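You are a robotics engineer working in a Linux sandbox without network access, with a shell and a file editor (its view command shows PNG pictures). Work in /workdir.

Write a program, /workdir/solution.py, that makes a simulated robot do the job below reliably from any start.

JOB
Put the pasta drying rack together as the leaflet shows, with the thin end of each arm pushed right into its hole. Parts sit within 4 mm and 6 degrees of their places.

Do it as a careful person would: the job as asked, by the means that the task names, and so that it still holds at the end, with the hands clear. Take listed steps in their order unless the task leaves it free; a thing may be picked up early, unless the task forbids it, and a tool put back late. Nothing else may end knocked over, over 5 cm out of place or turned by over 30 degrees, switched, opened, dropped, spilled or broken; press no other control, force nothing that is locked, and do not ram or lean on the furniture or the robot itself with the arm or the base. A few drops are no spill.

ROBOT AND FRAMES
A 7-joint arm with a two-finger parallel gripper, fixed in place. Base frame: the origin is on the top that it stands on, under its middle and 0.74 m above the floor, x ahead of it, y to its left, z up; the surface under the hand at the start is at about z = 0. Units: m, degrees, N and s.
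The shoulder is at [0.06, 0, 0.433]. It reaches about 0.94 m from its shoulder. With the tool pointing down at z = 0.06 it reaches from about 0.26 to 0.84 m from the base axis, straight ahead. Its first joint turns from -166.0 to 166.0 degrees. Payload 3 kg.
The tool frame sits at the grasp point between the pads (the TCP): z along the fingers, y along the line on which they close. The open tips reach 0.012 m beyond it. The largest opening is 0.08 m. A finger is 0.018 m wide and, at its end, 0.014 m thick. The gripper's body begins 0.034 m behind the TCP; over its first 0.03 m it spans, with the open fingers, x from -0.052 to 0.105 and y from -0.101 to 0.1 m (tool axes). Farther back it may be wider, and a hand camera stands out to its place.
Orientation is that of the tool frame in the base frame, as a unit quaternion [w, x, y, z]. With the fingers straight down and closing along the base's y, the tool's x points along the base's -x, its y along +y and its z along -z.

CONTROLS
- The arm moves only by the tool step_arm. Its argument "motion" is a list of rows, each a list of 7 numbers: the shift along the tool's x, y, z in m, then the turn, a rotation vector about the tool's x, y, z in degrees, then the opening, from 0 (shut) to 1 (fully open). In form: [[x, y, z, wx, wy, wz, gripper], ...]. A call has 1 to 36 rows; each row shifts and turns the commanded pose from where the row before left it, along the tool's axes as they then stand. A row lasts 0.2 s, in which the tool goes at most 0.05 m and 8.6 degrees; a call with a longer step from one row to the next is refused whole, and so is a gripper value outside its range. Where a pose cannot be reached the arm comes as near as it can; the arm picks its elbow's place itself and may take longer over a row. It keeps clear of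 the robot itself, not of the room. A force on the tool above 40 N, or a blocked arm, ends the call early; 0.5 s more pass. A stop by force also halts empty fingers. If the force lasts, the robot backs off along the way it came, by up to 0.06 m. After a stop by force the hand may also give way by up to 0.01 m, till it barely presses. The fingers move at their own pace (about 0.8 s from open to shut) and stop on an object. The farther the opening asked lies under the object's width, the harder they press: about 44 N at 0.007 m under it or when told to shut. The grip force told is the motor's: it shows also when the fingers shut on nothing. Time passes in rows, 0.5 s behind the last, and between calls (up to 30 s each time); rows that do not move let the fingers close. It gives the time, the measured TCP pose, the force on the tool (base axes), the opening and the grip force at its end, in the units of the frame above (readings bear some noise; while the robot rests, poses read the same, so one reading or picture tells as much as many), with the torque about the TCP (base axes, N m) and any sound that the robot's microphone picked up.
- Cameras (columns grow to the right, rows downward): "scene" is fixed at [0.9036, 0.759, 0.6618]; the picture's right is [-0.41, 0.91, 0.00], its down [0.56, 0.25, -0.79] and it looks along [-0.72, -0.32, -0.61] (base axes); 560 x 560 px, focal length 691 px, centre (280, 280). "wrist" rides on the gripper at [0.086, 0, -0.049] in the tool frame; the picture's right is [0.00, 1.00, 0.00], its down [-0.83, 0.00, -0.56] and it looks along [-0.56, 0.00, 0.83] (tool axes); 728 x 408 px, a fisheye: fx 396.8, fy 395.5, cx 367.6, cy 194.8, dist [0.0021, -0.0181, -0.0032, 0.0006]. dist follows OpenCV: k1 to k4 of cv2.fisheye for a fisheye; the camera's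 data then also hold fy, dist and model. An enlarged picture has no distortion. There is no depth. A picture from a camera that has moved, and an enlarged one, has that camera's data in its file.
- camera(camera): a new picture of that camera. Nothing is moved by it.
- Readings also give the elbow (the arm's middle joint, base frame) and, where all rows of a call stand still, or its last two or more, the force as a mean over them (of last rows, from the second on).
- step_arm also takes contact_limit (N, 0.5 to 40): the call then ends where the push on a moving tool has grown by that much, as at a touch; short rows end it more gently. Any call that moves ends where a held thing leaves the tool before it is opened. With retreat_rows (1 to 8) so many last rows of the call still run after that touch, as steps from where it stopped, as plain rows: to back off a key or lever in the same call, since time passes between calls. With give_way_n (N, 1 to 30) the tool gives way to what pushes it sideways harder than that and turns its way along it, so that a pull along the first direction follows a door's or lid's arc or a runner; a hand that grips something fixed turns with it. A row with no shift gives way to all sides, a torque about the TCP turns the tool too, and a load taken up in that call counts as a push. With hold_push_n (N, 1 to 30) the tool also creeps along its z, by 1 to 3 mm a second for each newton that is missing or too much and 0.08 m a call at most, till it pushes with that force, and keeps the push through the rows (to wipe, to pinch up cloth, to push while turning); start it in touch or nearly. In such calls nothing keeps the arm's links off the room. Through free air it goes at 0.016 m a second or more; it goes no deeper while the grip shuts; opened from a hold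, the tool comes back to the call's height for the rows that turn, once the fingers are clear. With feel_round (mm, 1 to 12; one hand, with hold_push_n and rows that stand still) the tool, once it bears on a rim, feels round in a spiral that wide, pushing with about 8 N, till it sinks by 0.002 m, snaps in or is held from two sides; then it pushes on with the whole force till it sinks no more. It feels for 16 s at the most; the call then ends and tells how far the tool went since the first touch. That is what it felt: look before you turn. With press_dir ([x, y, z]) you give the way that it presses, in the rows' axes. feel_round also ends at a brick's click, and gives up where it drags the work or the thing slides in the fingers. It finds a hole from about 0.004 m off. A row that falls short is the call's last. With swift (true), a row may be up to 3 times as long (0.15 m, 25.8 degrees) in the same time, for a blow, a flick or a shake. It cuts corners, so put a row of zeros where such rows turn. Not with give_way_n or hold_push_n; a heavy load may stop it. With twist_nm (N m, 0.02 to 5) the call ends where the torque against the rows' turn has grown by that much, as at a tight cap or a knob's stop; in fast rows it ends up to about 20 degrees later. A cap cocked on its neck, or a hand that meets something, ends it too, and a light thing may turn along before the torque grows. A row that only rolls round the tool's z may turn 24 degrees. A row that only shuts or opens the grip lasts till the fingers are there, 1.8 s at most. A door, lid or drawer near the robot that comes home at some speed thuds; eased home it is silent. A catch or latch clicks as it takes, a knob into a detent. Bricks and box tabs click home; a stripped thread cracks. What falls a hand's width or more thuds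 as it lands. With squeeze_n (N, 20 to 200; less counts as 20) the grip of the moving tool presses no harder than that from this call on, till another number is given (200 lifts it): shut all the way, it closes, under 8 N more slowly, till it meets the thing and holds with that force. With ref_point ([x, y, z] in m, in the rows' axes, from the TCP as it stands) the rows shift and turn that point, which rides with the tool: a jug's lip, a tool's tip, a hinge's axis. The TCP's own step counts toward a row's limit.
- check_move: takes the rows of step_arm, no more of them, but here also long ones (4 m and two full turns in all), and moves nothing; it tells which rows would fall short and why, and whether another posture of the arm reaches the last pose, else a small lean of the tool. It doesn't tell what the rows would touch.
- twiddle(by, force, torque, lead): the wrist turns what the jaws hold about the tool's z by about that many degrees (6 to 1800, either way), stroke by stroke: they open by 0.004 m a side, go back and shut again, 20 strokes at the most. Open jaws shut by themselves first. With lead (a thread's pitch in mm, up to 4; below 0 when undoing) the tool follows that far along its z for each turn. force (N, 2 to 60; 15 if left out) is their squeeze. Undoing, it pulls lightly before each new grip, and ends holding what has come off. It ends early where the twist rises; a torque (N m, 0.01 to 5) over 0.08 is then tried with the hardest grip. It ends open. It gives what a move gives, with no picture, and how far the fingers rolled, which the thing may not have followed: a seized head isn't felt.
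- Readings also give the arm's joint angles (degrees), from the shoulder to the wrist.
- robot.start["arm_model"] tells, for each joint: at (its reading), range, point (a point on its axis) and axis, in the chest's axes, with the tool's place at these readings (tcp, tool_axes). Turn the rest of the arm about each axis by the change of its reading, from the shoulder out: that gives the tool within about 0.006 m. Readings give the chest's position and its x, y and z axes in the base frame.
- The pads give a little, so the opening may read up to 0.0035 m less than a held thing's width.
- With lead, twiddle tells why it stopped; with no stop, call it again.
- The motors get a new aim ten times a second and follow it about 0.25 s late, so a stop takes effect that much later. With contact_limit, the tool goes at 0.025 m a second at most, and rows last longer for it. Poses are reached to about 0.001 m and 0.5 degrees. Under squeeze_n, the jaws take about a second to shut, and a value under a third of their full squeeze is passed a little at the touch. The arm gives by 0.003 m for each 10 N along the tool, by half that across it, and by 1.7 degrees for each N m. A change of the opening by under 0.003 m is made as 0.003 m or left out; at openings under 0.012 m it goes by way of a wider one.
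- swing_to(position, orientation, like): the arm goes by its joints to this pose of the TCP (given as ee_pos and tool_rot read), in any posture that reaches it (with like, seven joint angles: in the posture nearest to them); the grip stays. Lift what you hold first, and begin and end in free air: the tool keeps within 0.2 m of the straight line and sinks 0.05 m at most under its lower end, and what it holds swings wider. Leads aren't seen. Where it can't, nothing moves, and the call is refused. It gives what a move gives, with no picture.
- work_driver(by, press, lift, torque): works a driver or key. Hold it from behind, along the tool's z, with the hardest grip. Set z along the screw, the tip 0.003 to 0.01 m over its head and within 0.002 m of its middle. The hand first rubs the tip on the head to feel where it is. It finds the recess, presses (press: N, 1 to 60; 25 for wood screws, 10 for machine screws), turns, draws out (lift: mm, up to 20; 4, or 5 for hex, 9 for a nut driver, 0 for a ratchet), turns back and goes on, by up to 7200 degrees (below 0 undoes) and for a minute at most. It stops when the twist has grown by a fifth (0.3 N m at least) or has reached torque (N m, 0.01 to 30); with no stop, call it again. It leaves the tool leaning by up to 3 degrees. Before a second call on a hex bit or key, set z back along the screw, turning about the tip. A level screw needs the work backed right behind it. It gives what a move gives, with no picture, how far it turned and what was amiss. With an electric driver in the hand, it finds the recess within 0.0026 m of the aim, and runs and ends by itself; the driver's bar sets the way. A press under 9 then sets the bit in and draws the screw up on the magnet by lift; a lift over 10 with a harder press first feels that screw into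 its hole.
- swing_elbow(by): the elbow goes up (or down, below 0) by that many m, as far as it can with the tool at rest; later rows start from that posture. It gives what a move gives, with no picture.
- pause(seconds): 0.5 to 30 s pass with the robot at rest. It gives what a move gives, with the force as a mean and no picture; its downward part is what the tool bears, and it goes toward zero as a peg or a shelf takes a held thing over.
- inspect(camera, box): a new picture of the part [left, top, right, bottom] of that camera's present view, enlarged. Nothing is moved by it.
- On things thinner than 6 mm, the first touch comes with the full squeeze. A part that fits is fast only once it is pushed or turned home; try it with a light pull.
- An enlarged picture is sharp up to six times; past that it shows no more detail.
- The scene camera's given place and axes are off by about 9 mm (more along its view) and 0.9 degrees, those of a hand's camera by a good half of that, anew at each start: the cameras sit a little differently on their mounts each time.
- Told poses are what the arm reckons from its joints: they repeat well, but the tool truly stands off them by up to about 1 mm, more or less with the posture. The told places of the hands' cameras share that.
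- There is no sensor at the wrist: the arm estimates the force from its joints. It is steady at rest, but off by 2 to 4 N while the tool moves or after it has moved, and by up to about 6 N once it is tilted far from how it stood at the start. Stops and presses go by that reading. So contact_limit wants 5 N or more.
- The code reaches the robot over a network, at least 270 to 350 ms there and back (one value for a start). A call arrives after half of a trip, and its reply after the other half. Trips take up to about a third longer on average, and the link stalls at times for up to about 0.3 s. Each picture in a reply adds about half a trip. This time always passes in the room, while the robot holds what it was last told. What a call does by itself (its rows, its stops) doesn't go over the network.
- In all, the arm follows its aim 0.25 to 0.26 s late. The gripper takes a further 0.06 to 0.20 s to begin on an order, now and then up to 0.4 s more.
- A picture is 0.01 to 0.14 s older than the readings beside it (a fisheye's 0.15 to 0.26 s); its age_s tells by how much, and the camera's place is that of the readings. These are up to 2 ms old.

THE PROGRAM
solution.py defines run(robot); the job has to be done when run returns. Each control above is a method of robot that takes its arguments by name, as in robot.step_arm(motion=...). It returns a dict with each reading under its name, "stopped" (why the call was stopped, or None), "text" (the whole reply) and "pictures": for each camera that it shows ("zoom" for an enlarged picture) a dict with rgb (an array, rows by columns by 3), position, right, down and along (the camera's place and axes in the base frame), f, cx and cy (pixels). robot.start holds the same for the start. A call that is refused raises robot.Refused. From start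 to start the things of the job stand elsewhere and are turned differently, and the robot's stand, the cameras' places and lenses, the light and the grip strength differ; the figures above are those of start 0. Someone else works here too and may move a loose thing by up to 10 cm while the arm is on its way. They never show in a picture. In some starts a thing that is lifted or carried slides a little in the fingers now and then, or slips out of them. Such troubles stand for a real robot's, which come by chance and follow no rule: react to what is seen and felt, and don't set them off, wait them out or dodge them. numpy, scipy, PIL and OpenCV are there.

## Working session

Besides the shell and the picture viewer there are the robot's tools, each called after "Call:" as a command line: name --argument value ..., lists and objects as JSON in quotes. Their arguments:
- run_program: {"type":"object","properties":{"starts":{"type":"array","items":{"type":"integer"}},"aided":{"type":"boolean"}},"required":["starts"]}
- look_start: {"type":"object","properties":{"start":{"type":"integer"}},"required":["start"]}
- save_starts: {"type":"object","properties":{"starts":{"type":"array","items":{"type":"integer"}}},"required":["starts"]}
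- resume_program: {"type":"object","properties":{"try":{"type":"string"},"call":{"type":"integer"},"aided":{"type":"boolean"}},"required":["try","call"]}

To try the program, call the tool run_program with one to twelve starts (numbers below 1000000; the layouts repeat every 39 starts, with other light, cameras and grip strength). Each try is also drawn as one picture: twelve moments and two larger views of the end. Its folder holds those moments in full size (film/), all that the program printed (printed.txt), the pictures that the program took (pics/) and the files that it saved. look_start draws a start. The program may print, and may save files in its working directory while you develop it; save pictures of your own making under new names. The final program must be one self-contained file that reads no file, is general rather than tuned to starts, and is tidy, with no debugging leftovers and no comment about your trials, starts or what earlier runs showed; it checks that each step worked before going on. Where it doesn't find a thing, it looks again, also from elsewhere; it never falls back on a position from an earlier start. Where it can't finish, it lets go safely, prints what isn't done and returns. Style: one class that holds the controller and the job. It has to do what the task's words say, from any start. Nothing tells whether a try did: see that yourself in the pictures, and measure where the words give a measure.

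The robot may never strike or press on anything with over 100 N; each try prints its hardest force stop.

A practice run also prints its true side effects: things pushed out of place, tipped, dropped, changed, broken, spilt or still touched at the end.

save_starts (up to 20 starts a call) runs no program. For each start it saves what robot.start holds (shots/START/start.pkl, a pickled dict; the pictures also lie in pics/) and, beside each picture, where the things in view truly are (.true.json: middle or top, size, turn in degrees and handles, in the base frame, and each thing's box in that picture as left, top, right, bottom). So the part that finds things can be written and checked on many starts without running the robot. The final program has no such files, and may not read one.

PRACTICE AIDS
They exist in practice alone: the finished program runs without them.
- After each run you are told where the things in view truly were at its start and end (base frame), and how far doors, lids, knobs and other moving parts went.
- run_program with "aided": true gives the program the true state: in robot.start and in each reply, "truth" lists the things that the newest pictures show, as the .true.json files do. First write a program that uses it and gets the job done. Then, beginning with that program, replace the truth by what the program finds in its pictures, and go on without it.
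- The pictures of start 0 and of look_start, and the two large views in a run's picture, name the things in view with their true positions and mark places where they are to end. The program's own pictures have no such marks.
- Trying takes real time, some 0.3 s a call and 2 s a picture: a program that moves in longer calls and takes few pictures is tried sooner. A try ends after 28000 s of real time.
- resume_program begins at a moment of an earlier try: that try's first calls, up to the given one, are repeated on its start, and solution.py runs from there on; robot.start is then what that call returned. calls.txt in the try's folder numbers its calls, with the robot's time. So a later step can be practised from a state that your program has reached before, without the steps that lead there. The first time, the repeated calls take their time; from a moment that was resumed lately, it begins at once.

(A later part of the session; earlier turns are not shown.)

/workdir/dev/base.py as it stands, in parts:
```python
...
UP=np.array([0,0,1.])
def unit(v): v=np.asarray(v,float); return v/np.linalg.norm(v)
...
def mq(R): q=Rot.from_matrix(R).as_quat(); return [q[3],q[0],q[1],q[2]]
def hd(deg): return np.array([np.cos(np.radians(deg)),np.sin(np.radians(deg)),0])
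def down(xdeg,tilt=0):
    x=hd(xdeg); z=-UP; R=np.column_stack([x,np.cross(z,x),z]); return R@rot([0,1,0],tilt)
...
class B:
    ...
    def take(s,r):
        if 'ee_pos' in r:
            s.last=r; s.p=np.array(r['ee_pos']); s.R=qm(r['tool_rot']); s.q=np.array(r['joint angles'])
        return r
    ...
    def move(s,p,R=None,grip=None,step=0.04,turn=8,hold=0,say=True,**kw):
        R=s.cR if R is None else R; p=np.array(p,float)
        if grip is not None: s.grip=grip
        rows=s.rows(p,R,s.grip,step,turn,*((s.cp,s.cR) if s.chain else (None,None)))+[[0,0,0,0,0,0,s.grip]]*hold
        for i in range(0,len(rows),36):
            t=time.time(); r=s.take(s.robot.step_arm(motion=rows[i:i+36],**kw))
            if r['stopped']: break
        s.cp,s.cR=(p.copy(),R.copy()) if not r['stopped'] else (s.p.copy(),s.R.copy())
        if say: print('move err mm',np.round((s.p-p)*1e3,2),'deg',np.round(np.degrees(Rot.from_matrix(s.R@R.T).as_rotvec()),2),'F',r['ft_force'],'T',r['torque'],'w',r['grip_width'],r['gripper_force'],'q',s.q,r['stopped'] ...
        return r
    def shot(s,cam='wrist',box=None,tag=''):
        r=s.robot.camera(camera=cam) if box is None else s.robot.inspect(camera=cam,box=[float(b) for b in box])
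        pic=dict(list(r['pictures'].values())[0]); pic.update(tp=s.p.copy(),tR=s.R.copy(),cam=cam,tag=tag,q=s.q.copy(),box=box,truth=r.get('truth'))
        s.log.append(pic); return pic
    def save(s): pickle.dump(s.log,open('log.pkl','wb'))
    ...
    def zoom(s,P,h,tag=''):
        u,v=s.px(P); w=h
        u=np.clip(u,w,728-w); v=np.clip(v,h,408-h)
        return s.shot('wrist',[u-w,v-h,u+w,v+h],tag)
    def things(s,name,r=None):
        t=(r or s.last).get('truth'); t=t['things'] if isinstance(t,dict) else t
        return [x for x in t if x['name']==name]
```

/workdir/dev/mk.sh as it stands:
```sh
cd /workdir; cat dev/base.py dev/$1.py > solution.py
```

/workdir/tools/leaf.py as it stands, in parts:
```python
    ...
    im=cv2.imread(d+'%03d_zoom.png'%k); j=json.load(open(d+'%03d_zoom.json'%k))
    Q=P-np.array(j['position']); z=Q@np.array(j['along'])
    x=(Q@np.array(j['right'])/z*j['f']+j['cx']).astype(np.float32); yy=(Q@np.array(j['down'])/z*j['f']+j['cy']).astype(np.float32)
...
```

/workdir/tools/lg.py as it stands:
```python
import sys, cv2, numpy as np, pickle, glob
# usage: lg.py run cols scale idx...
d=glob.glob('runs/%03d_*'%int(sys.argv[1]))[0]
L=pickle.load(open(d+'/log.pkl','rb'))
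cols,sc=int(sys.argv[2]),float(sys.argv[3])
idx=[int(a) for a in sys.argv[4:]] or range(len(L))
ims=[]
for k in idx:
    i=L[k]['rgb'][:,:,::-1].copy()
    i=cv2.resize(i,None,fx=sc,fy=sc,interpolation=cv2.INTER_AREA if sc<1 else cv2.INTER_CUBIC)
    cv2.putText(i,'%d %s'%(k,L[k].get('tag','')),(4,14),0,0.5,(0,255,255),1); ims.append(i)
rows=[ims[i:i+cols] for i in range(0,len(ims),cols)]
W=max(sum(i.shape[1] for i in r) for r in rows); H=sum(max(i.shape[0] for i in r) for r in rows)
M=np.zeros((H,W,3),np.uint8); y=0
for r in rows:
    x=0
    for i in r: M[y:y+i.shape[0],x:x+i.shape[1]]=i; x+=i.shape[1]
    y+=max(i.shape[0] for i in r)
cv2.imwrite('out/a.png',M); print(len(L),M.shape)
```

View /workdir/out/a.png

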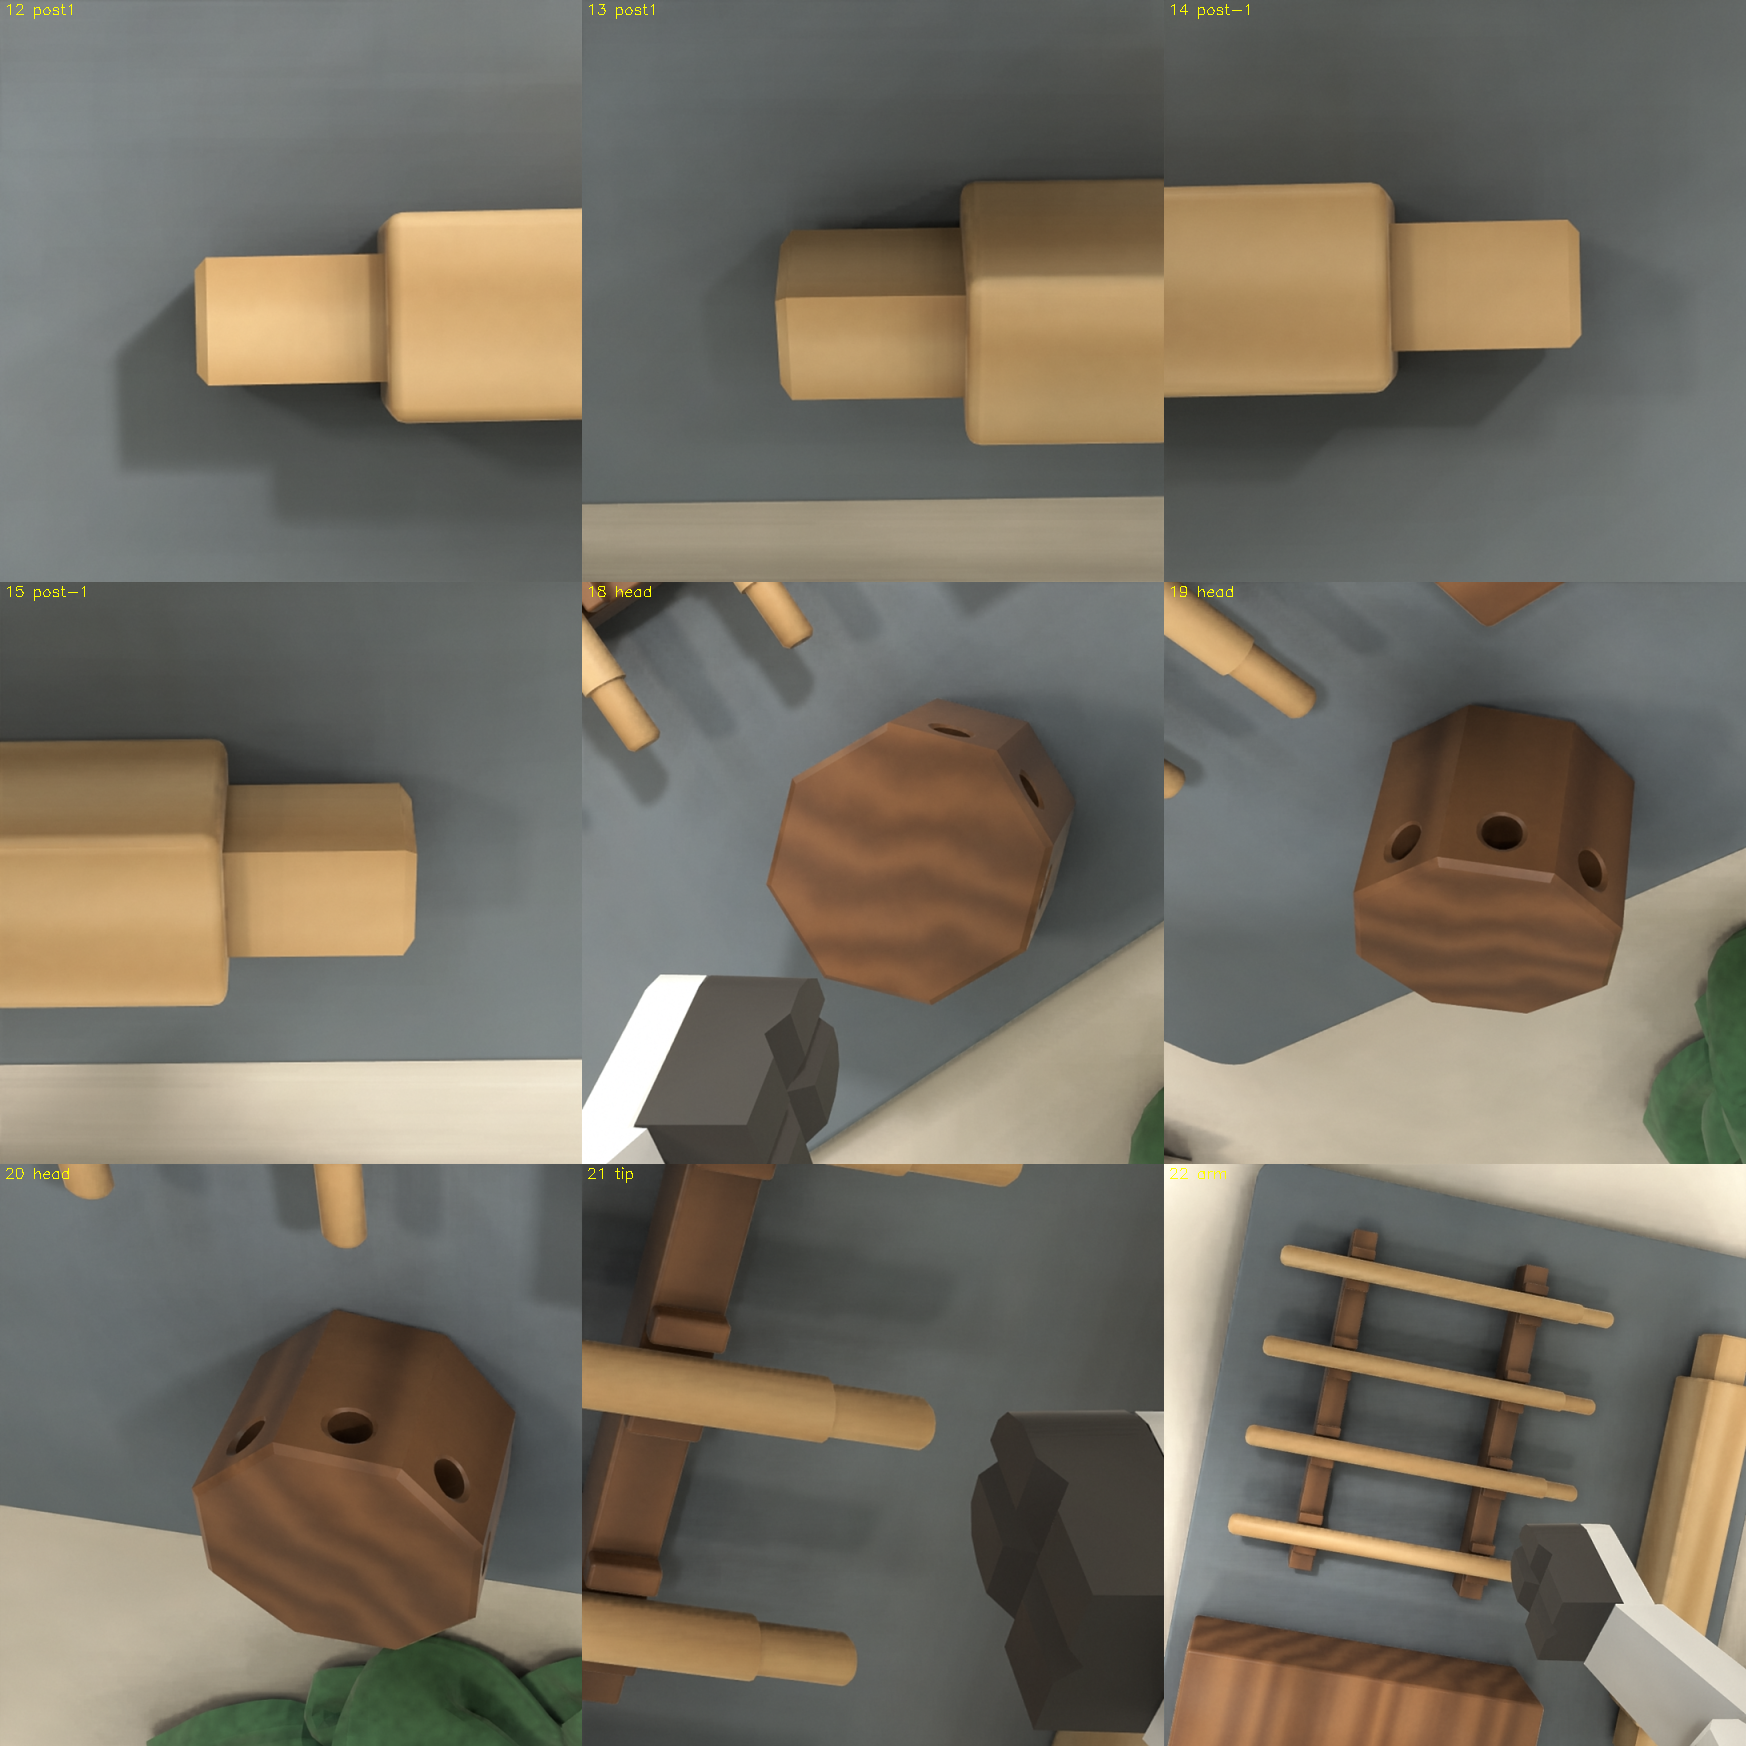

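```bash
cd /workdir; cat > dev/vis.py <<'E'
import numpy as np, cv2
from scipy.spatial.transform import Rotation as Rot
from scipy.optimize import least_squares
def rv(v): return cv2.Rodrigues(np.asarray(v,float))[0]
def cam(pic,mount):
    A=np.column_stack([pic['right'],pic['down'],pic['along']])
    return np.asarray(pic['position'])+A@mount[:3],A@rv(mount[3:])
def to_pixels(pic,Q):
    xy=Q[...,:2]/np.maximum(Q[...,2:],1e-4)
    if 'dist' in pic:
        r=np.maximum(np.linalg.norm(xy,axis=-1,keepdims=True),1e-9); t=np.arctan(r)
        xy=xy*t*np.polyval([*pic['dist'][::-1],1],t*t)/r
    return xy*[pic['f'],pic.get('fy',pic['f'])]+[pic['cx'],pic['cy']]-OFF
OFF=0.5
def project(pic,mount,P):
    c,A=cam(pic,mount); return to_pixels(pic,(P-c)@A)
def ring(n,r,z,phase=0.):
    a=phase+2*np.pi*np.arange(n)/n
    return np.column_stack([r*np.cos(a),r*np.sin(a),np.full(n,z)])
def prism(n,*steps):
    return np.vstack([ring(n,r/np.cos(np.pi/n),z,np.pi/n) for r,z in steps])
def rbox(h,r,c=(0,0,0)):
    s=np.array([[a,b,d] for a in(-1,1) for b in(-1,1) for d in(-1,1)])
    D=np.array([[a,b,d] for a in range(3) for b in range(3) for d in range(3) if max(a,b,d)==2],float); D/=np.linalg.norm(D,axis=1)[:,None]
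    return (s[:,None]*(np.array(h)-r+r*D)[None]).reshape(-1,3)+c
def outline(parts,pose,pic,mount,gap=8,hide=()):
    """silhouette samples: (part index, vertex i, vertex j, t), normals"""
    c,A=cam(pic,mount); p,R=pose
    Q=[(V@R.T+p-c)@A for V in parts]
    N=[(q[:,:2]/np.maximum(q[:,2:],1e-3)).astype(np.float32) for q in Q]
    H=[cv2.convexHull(n,returnPoints=False).ravel() for n in N]
    out=[];off=0
    for k,(q,n,h) in enumerate(zip(Q,N,H)):
        i,j=h,np.roll(h,-1); uv=to_pixels(pic,q)
        L=np.minimum(np.linalg.norm(uv[j]-uv[i],axis=1),3000); cum=np.r_[0,np.cumsum(L)]
        s=np.arange(gap/2,cum[-1],gap); e=np.searchsorted(cum,s)-1; t=((s-cum[e])/L[e])[:,None]
        X=q[i[e]]*(1-t)+q[j[e]]*t; T=q[j[e]]-q[i[e]]
        u=to_pixels(pic,X); d=to_pixels(pic,X+1e-4*T/np.linalg.norm(T,axis=1)[:,None])-u; d/=np.linalg.norm(d,axis=1)[:,None]+1e-12
        nn=np.column_stack([d[:,1],-d[:,0]])
        ok=X[:,2]>0.01
        for m in range(len(Q)):
            if m!=k:
                a=N[m][H[m]]; b=np.roll(a,-1,0)-a; no=np.column_stack([b[:,1],-b[:,0]]); no/=np.linalg.norm(no,axis=1)[:,None]+1e-12
                ok&=(((X[:,:2]/X[:,2:])[:,None]-a)*no).sum(-1).max(1)>2/pic['f']
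        out.append(np.column_stack([off+i[e],off+j[e],t,u,nn])[ok]); off+=len(q)
    return np.vstack(out)
def edges(pic,u,n,reach):
    if 'img' not in pic: pic['img']=cv2.GaussianBlur(pic['rgb'].astype(np.float32),(0,0),0.8)
    img=pic['img']; h,w=img.shape[:2]
    s=np.arange(-reach-1.5,reach+1.6,0.5); tg=n[:,::-1]*[1,-1]
    prof=0
    for a in(-1.5,0,1.5):
        P=(u[:,None]+s[None,:,None]*n[:,None]+a*tg[:,None]).astype(np.float32)
        prof=prof+cv2.remap(img,P[...,0],P[...,1],cv2.INTER_CUBIC,borderMode=cv2.BORDER_REPLICATE)/3
    d=prof[:,2:]-prof[:,:-2]; s=s[1:-1]
    g=np.sqrt((d**2).sum(-1)+2*(d[...,0]-d[...,2])**2)
    k=np.argmax((g*np.exp(-0.5*(s/reach)**2))[:,2:-2],1)+2; r=np.arange(len(u))
    k=k+np.argmax(np.stack([g[r,k-1],g[r,k],g[r,k+1]]),0)-1
    a,b,c=g[r,k-1],g[r,k],g[r,k+1]
    o=s[k]+0.25*np.clip((a-c)/np.minimum(a-2*b+c,-1e-6),-2,2)
    f=u+o[:,None]*n
    ok=(b>=a)&(b>=c)&(b>5)&(f>3).all(1)&(f<[w-4,h-4]).all(1)
    return f,ok,b
def fit(x0,model,obs,reaches,prior=None,scale=None):
    """model(x)->(mount,{name:(parts,pose)}); obs: [(pic,name)]"""
    x=np.array(x0,float)
    for reach in reaches:
        mount,objs=model(x); M=[]
        for pic,name in obs:
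            parts,pose=objs[name]; S=outline(parts,pose,pic,mount,gap=6)
            h,w=pic['rgb'].shape[:2]; S=S[(S[:,3]>0)&(S[:,3]<w)&(S[:,4]>0)&(S[:,4]<h)]
            if not len(S): continue
            c,_=cam(pic,mount); rp=max(2,reach*pic['f']/np.linalg.norm(pose[0]-c))
            f,ok,_=edges(pic,S[:,3:5],S[:,5:7],rp); M.append((pic,name,S[ok],f[ok],max(rp/5,0.5)))
        def res(x,split=False):
            mount,objs=model(x); out=[]
            for pic,name,S,f,sg in M:
                parts,(p,R)=objs[name]; V=np.vstack(parts); X=V[S[:,0].astype(int)]*(1-S[:,2:3])+V[S[:,1].astype(int)]*S[:,2:3]
                out.append(((project(pic,mount,X@R.T+p)-f)*S[:,5:7]).sum(1)/(1 if split else sg))
            if split: return out
            return np.concatenate(out+([prior(x)] if prior else []))
        x=least_squares(res,x,loss='cauchy',x_scale=scale if scale is not None else 'jac',max_nfev=15).x
    return x,M,res(x,True)
def draw(pic,parts,pose,mount,im=None,col=(0,255,0)):
    im=pic['rgb'][:,:,::-1].copy() if im is None else im
    for u in outline(parts,pose,pic,mount,gap=5)[:,3:5]:
        if np.abs(u).max()<2000: cv2.circle(im,(int(round(u[0])),int(round(u[1]))),0,col,-1)
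    return im
E
cat > tools/cal1.py <<'E'
import sys; sys.path.insert(0,'dev')
from vis import *; import vis
import pickle,time
np.set_printoptions(precision=3,suppress=True,linewidth=150)
L=pickle.load(open('runs/006_start9/log.pkl','rb'))
def Rz(a): return rv([0,0,a])
def lying(a): return Rz(a)@rv([0,np.pi/2,0])
def model(x):
    d=x[18:]
    foot=[rbox([0.088+d[0],0.088+d[0],0.017],0.0015+d[1])]
    tw,tl,pr=0.008+d[2],0.024+d[3],0.002+d[4]; pl=0.114+d[5]; pw=0.013+d[6]
    post=[rbox([pw,pw,pl-tl],pr),prism(4,(tw-.0015,-pl),(tw,-pl+.0015),(tw,pl-.0015),(tw-.0015,pl))]
    hr=0.029+d[7]; hh=0.047+d[8]; hc=0.0012+d[9]
    head=[prism(8,(hr-hc,0),(hr,hc),(hr,hh-hc),(hr-hc,hh))]
    al=0.085+d[10]; ar=0.005+d[11]; tr=0.004+d[12]; atl=0.018+d[13]; tc=0.001+d[14]
    arm=[prism(24,(ar-.001,-al),(ar,-al+.001),(ar,al-atl)),prism(24,(tr,al-atl),(tr,al-tc),(tr-tc,al))]
    zb=0.012+d[15]
    return x[:6],dict(foot=(foot,(np.array([x[6],x[7],zb+0.017]),Rz(x[8]))),post=(post,(np.array([x[9],x[10],zb+pw]),lying(x[11]))),
       head=(head,(np.array([x[12],x[13],zb]),Rz(x[14]))),arm=(arm,(np.array([x[15],x[16],0.029+d[16]]),lying(x[17]))))
r=np.radians
x0=np.r_[np.zeros(6),0.561,-0.217,r(-45),0.55,0.013,r(-46),0.767,-0.214,r(-48),0.43,-0.08,r(45),np.zeros(17)]
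obs=[(L[i],'foot') for i in (0,2,4,6,8,10,16)]+[(L[i],'post') for i in (0,2,4,10,12,13,14,15,16,17,22)]+[(L[i],'head') for i in (2,18,19,20)]+[(L[i],'arm') for i in (0,16,21,22)]
for vis.OFF in (0.5,0):
  x=x0
  for w,re in((1e5,[0.008,0.004,0.002]),(300,[0.002,0.001,0.0005])):
    t=time.time(); x,M,R=fit(x,model,obs,re,prior=lambda x:x[18:]*w)
  print('OFF',vis.OFF,time.time()-t,'mount',x[:3]*1e3,np.degrees(x[3:6])); print(x[6:18].reshape(4,3)*[1e3,1e3,57.3]); print(dict(zip('foot fr tw tl pr pl pw hr hh hc al ar tr atl tc zb az'.split(),np.round(x[18:]*1e3,2).tolist())))
  print([(m[1],len(e),round(float(np.median(np.abs(e))),2)) for m,e in zip(M,R)])
E
python3 tools/cal1.py
```

```text
OFF 0.5 3.4654674530029297 mount [-2.303 -1.572 -9.524] [ 0.161  0.063 -0.099]
[[ 560.636 -217.322  -44.791]
 [ 549.2     12.312  -44.75 ]
 [ 765.838 -213.885  -47.858]
 [ 429.621  -80.053   45.091]]
{'foot': -0.14, 'fr': 1.92, 'tw': -0.01, 'tl': -0.14, 'pr': 0.16, 'pl': -0.04, 'pw': -0.02, 'hr': -0.24, 'hh': 0.43, 'hc': 0.45, 'al': -0.33, 'ar': -0.04, 'tr': -0.03, 'atl': -0.84, 'tc': 0.18, 'zb': 0.4, 'az': -0.16}
[('foot', 121, 0.22), ('foot', 139, 0.2), ('foot', 139, 0.24), ('foot', 149, 0.25), ('foot', 160, 0.19), ('foot', 163, 0.23), ('foot', 70, 0.49), ('post', 69, 0.11), ('post', 30, 0.31), ('post', 48, 0.18), ('post', 49, 0.24), ('post', 195, 0.56), ('post', 205, 0.48), ('post', 206, 0.5), ('post', 215, 0.46), ('post', 100, 0.52), ('post', 184, 0.2), ('post', 110, 0.16), ('head', 28, 0.19), ('head', 198, 0.35), ('head', 202, 0.35), ('head', 215, 0.42), ('arm', 53, 0.46), ('arm', 36, 0.89), ('arm', 161, 0.11), ('arm', 144, 0.11)]
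OFF 0 2.7211945056915283 mount [-2.757 -1.693 -9.195] [ 0.073  0.196 -0.083]
[[ 560.638 -217.408  -44.8  ]
 [ 549.314   12.382  -44.752]
 [ 765.822 -213.682  -47.883]
 [ 429.702  -80.156   45.045]]
{'foot': -0.14, 'fr': 2.43, 'tw': -0.02, 'tl': -0.17, 'pr': 0.13, 'pl': -0.06, 'pw': -0.05, 'hr': -0.27, 'hh': 0.63, 'hc': 0.63, 'al': -0.31, 'ar': -0.04, 'tr': -0.03, 'atl': -0.8, 'tc': 0.18, 'zb': 0.5, 'az': -0.24}
[('foot', 122, 0.17), ('foot', 139, 0.22), ('foot', 139, 0.33), ('foot', 147, 0.24), ('foot', 158, 0.29), ('foot', 163, 0.26), ('foot', 70, 0.66), ('post', 68, 0.25), ('post', 30, 0.71), ('post', 48, 0.28), ('post', 51, 0.46), ('post', 194, 0.6), ('post', 205, 0.41), ('post', 206, 0.48), ('post', 217, 0.44), ('post', 99, 0.76), ('post', 184, 0.25), ('post', 109, 0.19), ('head', 29, 0.4), ('head', 198, 0.32), ('head', 202, 0.28), ('head', 213, 0.78), ('arm', 54, 0.45), ('arm', 36, 0.9), ('arm', 162, 0.08), ('arm', 142, 0.11)]
```

```bash
cd /workdir; cat > dev/kin.py <<'E'
import numpy as np
from scipy.spatial.transform import Rotation as Rot
class Kin:
    def __init__(s,start):
        m=start['arm_model']; c=np.array(start['chest position'])
        s.at=np.radians(m['at']); s.lim=np.radians(m['range']); s.pt=np.array(m['point'])+c
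        s.ax=np.array(m['axis']); s.ax/=np.linalg.norm(s.ax,axis=1)[:,None]
        s.tcp=np.array(m['tcp'])+c; s.Rt=Rot.from_matrix(np.array(m['tool_axes']).T).as_matrix()
        s.K=np.array([np.cross(np.eye(3),a) for a in s.ax]); s.K2=s.K@s.K
    def chain(s,q):
        q=np.atleast_2d(q); d=q-s.at; R=np.broadcast_to(np.eye(3),(len(q),3,3)); t=np.zeros((len(q),3)); Rs=[];ts=[]
        for j in range(7):
            E=np.eye(3)+np.sin(d[:,j,None,None])*s.K[j]+(1-np.cos(d[:,j,None,None]))*s.K2[j]
            t=t+(R@(s.pt[j]-E@s.pt[j])[...,None])[...,0]; R=R@E; Rs.append(R); ts.append(t)
        return np.stack(Rs,1),np.stack(ts,1)
    def fk(s,q):
        R,t=s.chain(q); p=R[:,6]@s.tcp+t[:,6]
        a=(R@s.ax[...,None])[...,0]; o=(R@s.pt[...,None])[...,0]+t
        J=np.concatenate([np.cross(a,p[:,None]-o),a],2).transpose(0,2,1)
        return p,R[:,6]@s.Rt,J
    def ik(s,p,R,q,it=30,margin=0.05):
        q=np.atleast_2d(q).copy()
        for _ in range(it):
            p0,R0,J=s.fk(q); e=np.concatenate([p-p0,Rot.from_matrix(R@R0.transpose(0,2,1)).as_rotvec()],1)
            dq=(J.transpose(0,2,1)@np.linalg.solve(J@J.transpose(0,2,1)+1e-4*np.eye(6),e[...,None]))[...,0]
            q=np.clip(q+dq/np.maximum(1,np.abs(dq).max(1,keepdims=True)/0.3),s.lim[:,0]+margin,s.lim[:,1]-margin)
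        return q,(np.linalg.norm(e[:,:3],axis=1)<3e-4)&(np.linalg.norm(e[:,3:],axis=1)<3e-3)
E
cat > tools/k1.py <<'E'
import sys; sys.path.insert(0,'dev')
from kin import *; import pickle
np.set_printoptions(precision=1,suppress=True,linewidth=150)
st=pickle.load(open('shots/9/start.pkl','rb')); K=Kin(st)
L=pickle.load(open('runs/006_start9/log.pkl','rb'))
q=np.radians(st['joint angles'])[None]
for i in [0,2,4,6,8,10,12,13,14,15,16]:
    p0,R0,_=K.fk(q); p0=p0[0];R0=R0[0]; p,R=L[i]['tp'],L[i]['tR']
    w=Rot.from_matrix(R0.T@R).as_rotvec()
    for t in np.linspace(0,1,30)[1:]: q,ok=K.ik(p0+(p-p0)*t,R0@Rot.from_rotvec(w*t).as_matrix(),q,3)
    print(i,np.degrees(q[0])-L[i]['q'],L[i]['q'],(K.fk(np.radians(L[i]['q']))[0][0]-p)*1e3)
    q=np.radians(L[i]['q'])[None]
np.set_printoptions(precision=4)
R,t=K.chain(np.radians([0,0,0,0,0,180,-45.])); print((R[0]@K.pt[...,None])[...,0]+t[0],(R[0]@K.ax[...,None])[...,0],K.fk(np.radians([0,0,0,0,0,180,0.]))[:2])
E
python3 tools/k1.py
```

```text
0 [ 0.   0.1 -0.1 -0.2  0.1  0.1 -0.1] [  1.7  36.7 -25.4  86.3   1.9  91.5 -24. ] [-0.6  0.4 -0.6]
2 [ 0.9  0.2 -1.  -0.   0.5  0.2 -0.3] [  3.3  23.6 -31.4 114.8  25.2  65.   17.2] [-0.  -0.2 -0.5]
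4 [ 0.1  0.  -0.2 -0.1  0.   0.  -0.1] [  3.4  17.1 -23.8 125.3 -18.4  44.2 -65.9] [-0.1  0.8 -0.5]
6 [ 0.8  0.  -0.8 -0.   0.5  0.1 -0.4] [ -2.6  16.4 -21.9 137.9  13.3  27.5 -35.7] [-0.3 -0.4 -0.5]
8 [-1.2 -0.3  1.3  0.1 -0.8 -0.3  0.6] [  9.2  23.7 -31.5 125.9  32.8  41.9  43.3] [-0.4 -1.  -0. ]
10 [ 0.3  0.1 -0.3  0.   0.2 -0.  -0.1] [  7.3  33.1 -20.5 109.3 -19.4  60.2 -44. ] [0.4 0.  0.3]
12 [-0.7 -0.1  0.9 -0.  -0.7  0.1  0.4] [ 15.4  47.9 -14.2  93.  -11.9  67.  -33.3] [-0.1 -0.4 -0. ]
13 [ 0.3  0.  -0.2  0.1  0.3 -0.1 -0.1] [ -4.6  29.7  -3.1 126.5   3.3  24.  -54.4] [ 0.4 -0.1  0.4]
14 [ 0.6  0.  -0.5 -0.   0.4 -0.1 -0.2] [ 27.1  33.2  -8.2 118.8 -10.8  60.2 -16.8] [-0.2 -1.1  0.1]
15 [-0.1  0.  -0.   0.1 -0.2 -0.2  0.2] [ 10.5  16.9  -0.8 153.1   0.4   9.9 -34.9] [0.1 0.5 0.2]
16 [ 0.1  0.  -0.1 -0.1  0.   0.1 -0. ] [ 14.4  14.4 -10.  129.1 -12.8  53.1 -30.2] [-0.5 -0.  -0.3]
[[ 0.0599  0.      0.4329]
 [ 0.0599 -0.      0.4329]
 [ 0.0599  0.      0.7489]
 [ 0.1424  0.      0.7489]
 [ 0.0599  0.0001  1.1329]
 [ 0.0599  0.0001  1.1329]
 [ 0.1479 -0.      1.0258]] [[ 0.      0.      1.    ]
 [-0.0001  1.      0.    ]
 [-0.      0.      1.    ]
 [-0.      1.     -0.0001]
 [ 0.0001  0.0001  1.    ]
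 [-0.      1.     -0.0001]
 [-0.0001 -0.0001 -1.    ]] (array([[ 0.1479, -0.    ,  0.9258]]), array([[[-1.    ,  0.0001, -0.0001],
        [ 0.0001,  1.    , -0.0001],
        [ 0.0001, -0.0001, -1.    ]]]))
```

```bash
cd /workdir; python3 - <<'E'
s=open('dev/base.py').read()
s=s.replace("if not r['stopped'] else","if not r['stopped'] and np.linalg.norm(s.p-p)<0.008 else")
s+='''    def szoom(s,P,size,tag=''):
        c=s.robot.start['pictures']['scene'] if 'scene' in s.robot.start.get('pictures',{}) else s.scene
        v=np.array(P)-c['position']; z=v@c['along']; u=v@c['right']/z*c['f']+c['cx']; w=v@c['down']/z*c['f']+c['cy']; h=size/2/z*c['f']
        u=np.clip(u,h,560-h); w=np.clip(w,h,560-h)
        return s.shot('scene',[u-h,w-h,u+h,w+h],tag)
    def swing(s,p,R,q):
        t0=s.last['time']; r=s.take(s.robot.swing_to(position=[float(x) for x in p],orientation=[float(x) for x in mq(R)],like=[float(x) for x in np.degrees(q)]))
        s.cp,s.cR=np.array(p),R.copy()
        print('swing err',np.round((s.p-p)*1e3,2),np.round(np.degrees(Rot.from_matrix(s.R@R.T).as_rotvec()),2),'dq',np.round(s.q-np.degrees(q),1),r['stopped'],'dt %.1f'%(r['time']-t0),r['text'].split('time:')[0])
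'''
open('dev/base.py','w').write(s)
E
echo 'cd /workdir; cat dev/kin.py dev/vis.py dev/base.py dev/$1.py > solution.py' > dev/mk.sh
cat > dev/e3.py <<'E'
def run(robot):
    b=B(robot); K=Kin(robot.start); c=robot.start['pictures']['scene']
    P=np.array([0.58,-0.3,0.25]); v=unit(P+UP*0.05-c['position']); rt=unit(np.cross(v,UP)); dn=np.cross(v,rt)
    for name,R in (('side',np.column_stack([-rt,np.cross(dn,-rt),dn])),('front',np.column_stack([v,np.cross(dn,v),dn]))):
        q,ok=K.ik(P,R,np.radians(b.q),100); print(ok,np.degrees(q))
        b.swing(P,R,q[0]); b.move(P,R,grip=0.4 if name=='front' else 1,hold=4); b.szoom(P-R[:,2]*0.07,0.3,name); b.szoom(P-R[:,2]*0.02,0.12,name); b.shot('scene')
    R=down(180); P=np.array([0.55,-0.15,0.15])
    for sd in ([0,0,0,120,0,50,0],[-40,20,40,120,0,50,0],[-50,20,50,120,0,50,0]):
        q,ok=K.ik(P,R,np.radians(sd),100); print(ok,np.degrees(q)); b.swing(P,R,q[0]); b.move(P,R,hold=1); b.shot('scene')
    b.save()
E
sh dev/mk.sh e3
```

```text
(no output)
```

Call:
run_program --starts '[9]' --aided true

```text
start 9: the program ran to its end; ended at 26 s after 19 calls; force stops 0; side effects: none; picture: runs/007_start9/film.png
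truly, at the start (base frame, m): rack foot middle [0.561, -0.217, 0.029], turned -45.0 degrees; rack post middle [0.55, 0.013, 0.025], turned 44.0 degrees; rack head middle [0.767, -0.214, 0.036], turned -48.0 degrees; rack arm middle [0.462, -0.112, 0.029], turned -135.0 degrees; rack arm middle [0.43, -0.08, 0.029], turned -135.0 degrees; rack arm middle [0.398, -0.048, 0.029], turned -135.0 degrees; rack arm middle [0.366, -0.017, 0.029], turned -135.0 degrees; rack arm middle [0.668, -0.316, 0.029], turned -135.0 degrees; rack arm middle [0.7, -0.348, 0.029], turned -135.0 degrees; rack arm middle [0.732, -0.379, 0.029], turned -135.0 degrees; rack arm middle [0.764, -0.411, 0.029], turned -135.0 degrees; drying rack board middle [0.597, -0.181, 0.014], turned -45.0 degrees; drying rack leaflet middle [0.65, 0.162, 0.133], turned -47.0 degrees
truly, at the end (base frame, m): rack foot middle [0.561, -0.217, 0.029], turned -45.0 degrees; rack post middle [0.55, 0.013, 0.025], turned 44.0 degrees; rack head middle [0.767, -0.214, 0.036], turned -48.0 degrees; rack arm middle [0.462, -0.112, 0.029], turned -135.0 degrees; rack arm middle [0.43, -0.08, 0.029], turned -135.0 degrees; rack arm middle [0.398, -0.048, 0.029], turned -135.0 degrees; rack arm middle [0.366, -0.017, 0.029], turned -135.0 degrees; rack arm middle [0.668, -0.316, 0.029], turned -135.0 degrees; rack arm middle [0.7, -0.348, 0.029], turned -135.0 degrees; rack arm middle [0.732, -0.379, 0.029], turned -135.0 degrees; rack arm middle [0.764, -0.411, 0.029], turned -135.0 degrees; drying rack board middle [0.597, -0.181, 0.014], turned -45.0 degrees; drying rack leaflet middle [0.65, 0.162, 0.133], turned -47.0 degrees; green t-shirt middle [0.901, -0.076, 0.032], its own corners (two of the hem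, then the upper outer ends) [[0.848, -0.135, 0.001], [0.893, -0.078, 0.001], [1.005, -0.111, 0.001], [0.808, -0.061, 0.001]], the middle of its top edge [0.976, -0.033, 0.005], 21% lying open
[ True] [[  5.47351819  23.90138493 -34.13235902 125.36887531 -89.25688064
   21.96004224  42.30415516]]
swing err [ 0.4  0.1 -0.2] [-0.12 -0.06  0.08] dq [ 0.4  0.2 -0.5 -0.1 -0.1 -0.3  0.2] None dt 2.8 
move err mm [ 0.3  0.  -0.1] deg [-0.12 -0.06  0.08] F [2.3, -1.1, -1.4] T [-0.29, 0.08, 0.08] w 0.0801 0.0 q [  5.9  24.1 -34.6 125.3 -89.3  21.7  42.5] None t 4.7
[ True] [[ 3.54643637e+01  4.39490171e+01 -6.74472349e+01  1.29377550e+02
  -5.72393573e+01  7.56510641e-02  1.16135211e+02]]
swing err [ 0.6 -0.4  0.4] [0.18 0.04 0.11] dq [ 0.3  0.5 -0.3  0.4  3.2 -0.6 -2.8] None dt 4.3 
move err mm [ 0.6 -0.3  0.2] deg [0.08 0.17 0.22] F [2.1, -2.4, -3.8] T [-0.46, 0.06, -0.15] w 0.0318 0.2 q [ 35.8  44.5 -67.7 129.8 -54.1  -0.6 113.3] None t 11.2
[ True] [[-10.24663848  25.08585051  -5.86741399 133.67304355   6.79925041
   21.48657078 -21.89302709]]
swing err [ 0.3 -0.5  0.1] [-0.11  0.   -0.23] dq [-1.4  0.   1.2 -0.1 -1.6 -0.1  1.4] None dt 5.9 
move err mm [ 0.3 -0.5  0. ] deg [-0.11  0.   -0.34] F [0.2, -1.3, -0.8] T [0.27, -0.06, -0.02] w 0.0318 0.0 q [-11.6  25.1  -4.7 133.6   5.2  21.4 -20.5] None t 18.3
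[ True] [[-40.98477327  27.08985016  20.95450589 132.81867738 -24.10374985
   23.49107113   0.15207078]]
swing err [-0.2  0.   0. ] [-0.11  0.23  0.11] dq [ 0.6 -0.1 -0.5 -0.   0.2  0.2 -0.2] None dt 2.5 
move err mm [-0.1  0.2  0.1] deg [-0.11  0.23  0.11] F [-0.3, -0.7, 0.3] T [0.08, 0.07, 0.07] w 0.0318 0.0 q [-4.040e+01  2.700e+01  2.050e+01  1.328e+02 -2.370e+01  2.360e+01
 -1.000e-01] None t 22.0
[ True] [[-46.4505224   28.30075615  25.85625658 132.35844701 -29.65436722
   24.69185106   4.01021518]]
swing err [0.  0.  0.2] [-0.11  0.23  0.11] dq [ 2.7 -0.6 -2.4  0.1  2.5 -0.4 -1.7] None dt 1.7 
move err mm [0.  0.1 0.1] deg [-0.11  0.23  0.11] F [0.1, -0.3, 0.2] T [0.06, 0.0, 0.0] w 0.0318 0.1 q [-43.8  27.7  23.5 132.5 -27.2  24.3   2.3] None t 25.0
```

```bash
cd /workdir; cat > tools/hand.py <<'E'
import sys; sys.path.insert(0,'dev')
from vis import *; import pickle
L=pickle.load(open('runs/007_start9/log.pkl','rb'))
ims=[]
for k,ax in ((0,0),(3,1)):
    pic=L[k]; p,R=pic['tp'],pic['tR']
    g=np.arange(640)*0.0004
    U,V=np.meshgrid(g-0.128,g-0.226)
    P=p+U[...,None]*R[:,ax]+V[...,None]*R[:,2]
    uv=project(pic,np.zeros(6),P).astype(np.float32)
    im=cv2.remap(pic['rgb'][:,:,::-1],uv[...,0],uv[...,1],cv2.INTER_CUBIC)
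    im=np.clip(im*1.3,0,255).astype(np.uint8)
    for a in np.arange(-0.12,0.13,0.02):
        x=int(round((a+0.128)/0.0004)); im[::4,x]=(0,255,255); cv2.putText(im,'%d'%round(a*1e3),(x-10,12),0,0.35,(0,0,255),1)
    for a in np.arange(-0.22,0.03,0.02):
        y=int(round((a+0.226)/0.0004)); im[y,::4]=(0,255,255); cv2.putText(im,'%d'%round(a*1e3),(0,y),0,0.35,(0,0,255),1)
    ims.append(im)
cv2.imwrite('out/a.png',np.hstack(ims))
E
python3 tools/hand.py
```

```text
(no output)
```

View /workdir/out/a.png

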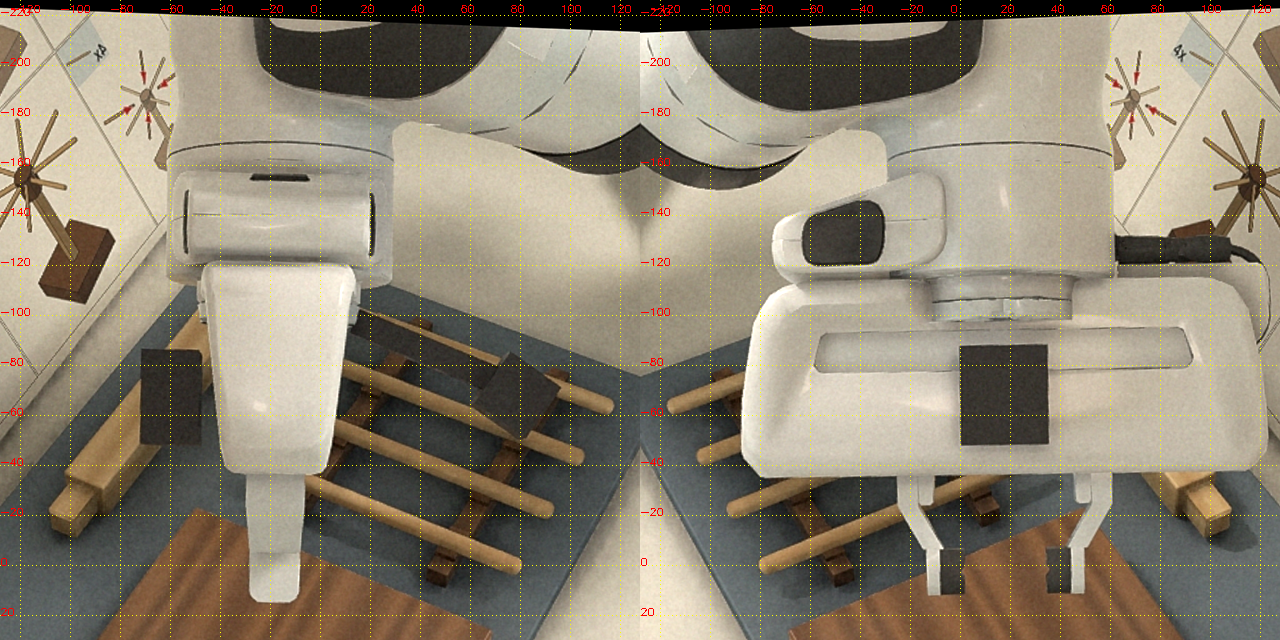

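```bash
cd /workdir; python3 - <<'E'
s=open('dev/base.py').read()
s=s.replace("""print('move err mm',np.round((s.p-p)*1e3,2),'deg',np.round(np.degrees(Rot.from_matrix(s.R@R.T).as_rotvec()),2),'F',r['ft_force'],'T',r['torque'],'w',r['grip_width'],r['gripper_force'],'q',s.q,r['stopped'],'t %.1f'%(r['time']))""",
"""print('mv z %.4f'%s.p[2],np.round((s.p-p)*1e3,1),'%.1fdeg'%np.degrees(Rot.from_matrix(s.R@R.T).magnitude()),'F',r['ft_force'],'w',r['grip_width'],r['gripper_force'],r['stopped'] or '',r['text'].split('time:')[0].strip(),[l for l in r['text'].splitlines() if 'sound' in l or 'hear' in l] or '')""")
s+='''    def tr(s,*names):
        r=s.robot.camera(camera='scene')
        for n in names: print(n,[(t['centre'],t['yaw'],t['tilt']) for t in s.things('rack '+n,r) if n!='arm' or t['centre'][2]>0.04 or t['centre'][2]<0.025])
        pic=dict(r['pictures']['scene']); pic['tag']='scene'; s.log.append(pic); s.scene=pic
'''
open('dev/base.py','w').write(s)
E
cat > dev/e4.py <<'E'
def run(robot):
    b=B(robot); b.scene=robot.start['pictures']['scene']
    foot=np.array([0.5606,-0.2173,0.046]); post=np.array([0.5492,0.0123,0.025])
    d=hd(135.25); R=down(135.25,22); P=post-d*0.016+UP*0.002
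    b.move(P+UP*0.12,R,grip=0.55); b.move(P+UP*0.02); b.move(P,step=0.01,contact_limit=8); b.move(P,grip=0,hold=1)
    tip=b.R.T@(post+d*0.114-b.p)
    b.move(P+UP*0.02,step=0.01); b.zoom(post+d*0.04,190,'post in hand'); b.move(P+UP*0.2)
    R=down(135.2,22-90); T=foot-R@tip
    b.move(T+UP*0.08,R,turn=6); print(b.q); b.shot(); b.move(T+UP*0.004,step=0.02,hold=1); b.szoom(foot,0.1,'over'); b.zoom(foot+UP*0.09,190,'post in hand')
    for dz in (0,-0.004,-0.01,-0.016,-0.022,-0.026):
        r=b.move(T+UP*dz,step=0.002,contact_limit=8)
        if r['stopped']: break
    b.szoom(foot,0.1,'in'); b.tr('post','foot')
    b.save()
E
sh dev/mk.sh e4
```

```text
(no output)
```

Call:
run_program --starts '[9]' --aided true

```text
start 9: the program ran to its end; ended at 29 s after 18 calls; force stops 0; side effects: dr post is still touched; picture: runs/008_start9/film.png
truly, at the start (base frame, m): rack foot middle [0.561, -0.217, 0.029], turned -45.0 degrees; rack post middle [0.55, 0.013, 0.025], turned 44.0 degrees; rack head middle [0.767, -0.214, 0.036], turned -48.0 degrees; rack arm middle [0.462, -0.112, 0.029], turned -135.0 degrees; rack arm middle [0.43, -0.08, 0.029], turned -135.0 degrees; rack arm middle [0.398, -0.048, 0.029], turned -135.0 degrees; rack arm middle [0.366, -0.017, 0.029], turned -135.0 degrees; rack arm middle [0.668, -0.316, 0.029], turned -135.0 degrees; rack arm middle [0.7, -0.348, 0.029], turned -135.0 degrees; rack arm middle [0.732, -0.379, 0.029], turned -135.0 degrees; rack arm middle [0.764, -0.411, 0.029], turned -135.0 degrees; drying rack board middle [0.597, -0.181, 0.014], turned -45.0 degrees; drying rack leaflet middle [0.65, 0.162, 0.133], turned -47.0 degrees
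truly, at the end (base frame, m): rack foot middle [0.561, -0.217, 0.029], turned -45.0 degrees; rack post middle [0.56, -0.216, 0.16], turned -47.0 degrees; rack head middle [0.767, -0.214, 0.036], turned -48.0 degrees; rack arm middle [0.462, -0.112, 0.029], turned -135.0 degrees; rack arm middle [0.43, -0.08, 0.029], turned -135.0 degrees; rack arm middle [0.398, -0.048, 0.029], turned -135.0 degrees; rack arm middle [0.366, -0.017, 0.029], turned -135.0 degrees; rack arm middle [0.668, -0.316, 0.029], turned -135.0 degrees; rack arm middle [0.7, -0.348, 0.029], turned -135.0 degrees; rack arm middle [0.732, -0.379, 0.029], turned -135.0 degrees; rack arm middle [0.764, -0.411, 0.029], turned -135.0 degrees; drying rack board middle [0.597, -0.181, 0.014], turned -45.0 degrees; drying rack leaflet middle [0.65, 0.162, 0.133], turned -47.0 degrees; green t-shirt middle [0.901, -0.076, 0.032], its own corners (two of the hem, then the upper outer ends) [[0.848, -0.135, 0.001], [0.893, -0.078, 0.001], [1.005, -0.111, 0.001], [0.808, -0.061, 0.001]], the middle of its top edge [0.976, -0.033, 0.005], 21% lying open
mv z 0.1469 [-0.2  0.3 -0.1] 0.3deg F [-0.9, 2.6, 0.3] w 0.0441 0.0   
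mv z 0.0472 [0.2 0.5 0.2] 0.4deg F [-0.7, -0.3, 3.5] w 0.0441 0.0   
mv z 0.0273 [-0.5 -0.1  0.3] 0.2deg F [-0.8, 0.4, 2.6] w 0.0441 0.1   
mv z 0.0273 [-0.6 -0.   0.3] 0.2deg F [-0.6, 0.3, 2.4] w 0.0255 44.1   
mv z 0.0469 [ 0.   0.4 -0.1] 0.2deg F [-0.8, 1.1, -0.1] w 0.0255 44.3   
mv z 0.2275 [-0.7 -0.5  0.5] 0.2deg F [-0.3, -0.9, 0.7] w 0.0255 43.5   
mv z 0.2561 [0.8 0.6 0.5] 0.3deg F [1.4, -1.8, -5.5] w 0.0255 43.7   
[ 73.2  91.4 -71.3 134.2 161.9  20.  -63. ]
mv z 0.2105 [ 1.1  0.9 30.9] 1.0deg F [2.5, -2.8, -5.8] w 0.0255 44.3   
mv z 0.1985 [ 1.4  1.5 22.9] 0.9deg F [1.8, -1.3, -4.2] w 0.0255 44.6   
mv z 0.1867 [ 2.4  2.1 15.1] 0.8deg F [2.2, -0.9, -5.3] w 0.0255 44.2   
mv z 0.1766 [ 1.3  1.7 11. ] 0.8deg F [2.0, -2.0, -3.9] w 0.0255 44.0   
mv z 0.1754 [ 1.   0.7 15.8] 0.7deg F [2.6, -1.3, -3.1] w 0.0255 44.1 stopped in row 4: the force on the tool changed by as much as was asked; the commanded pose now lies on the row's line, as far along as the tool got  
post [([0.56, -0.216, 0.16], -47.0, 3)]
foot [([0.561, -0.217, 0.029], -45.0, 0)]
```

```bash
cd /workdir; python3 tools/lg.py 8 3 0.6
```

```text
6 (874, 1210, 3)
```

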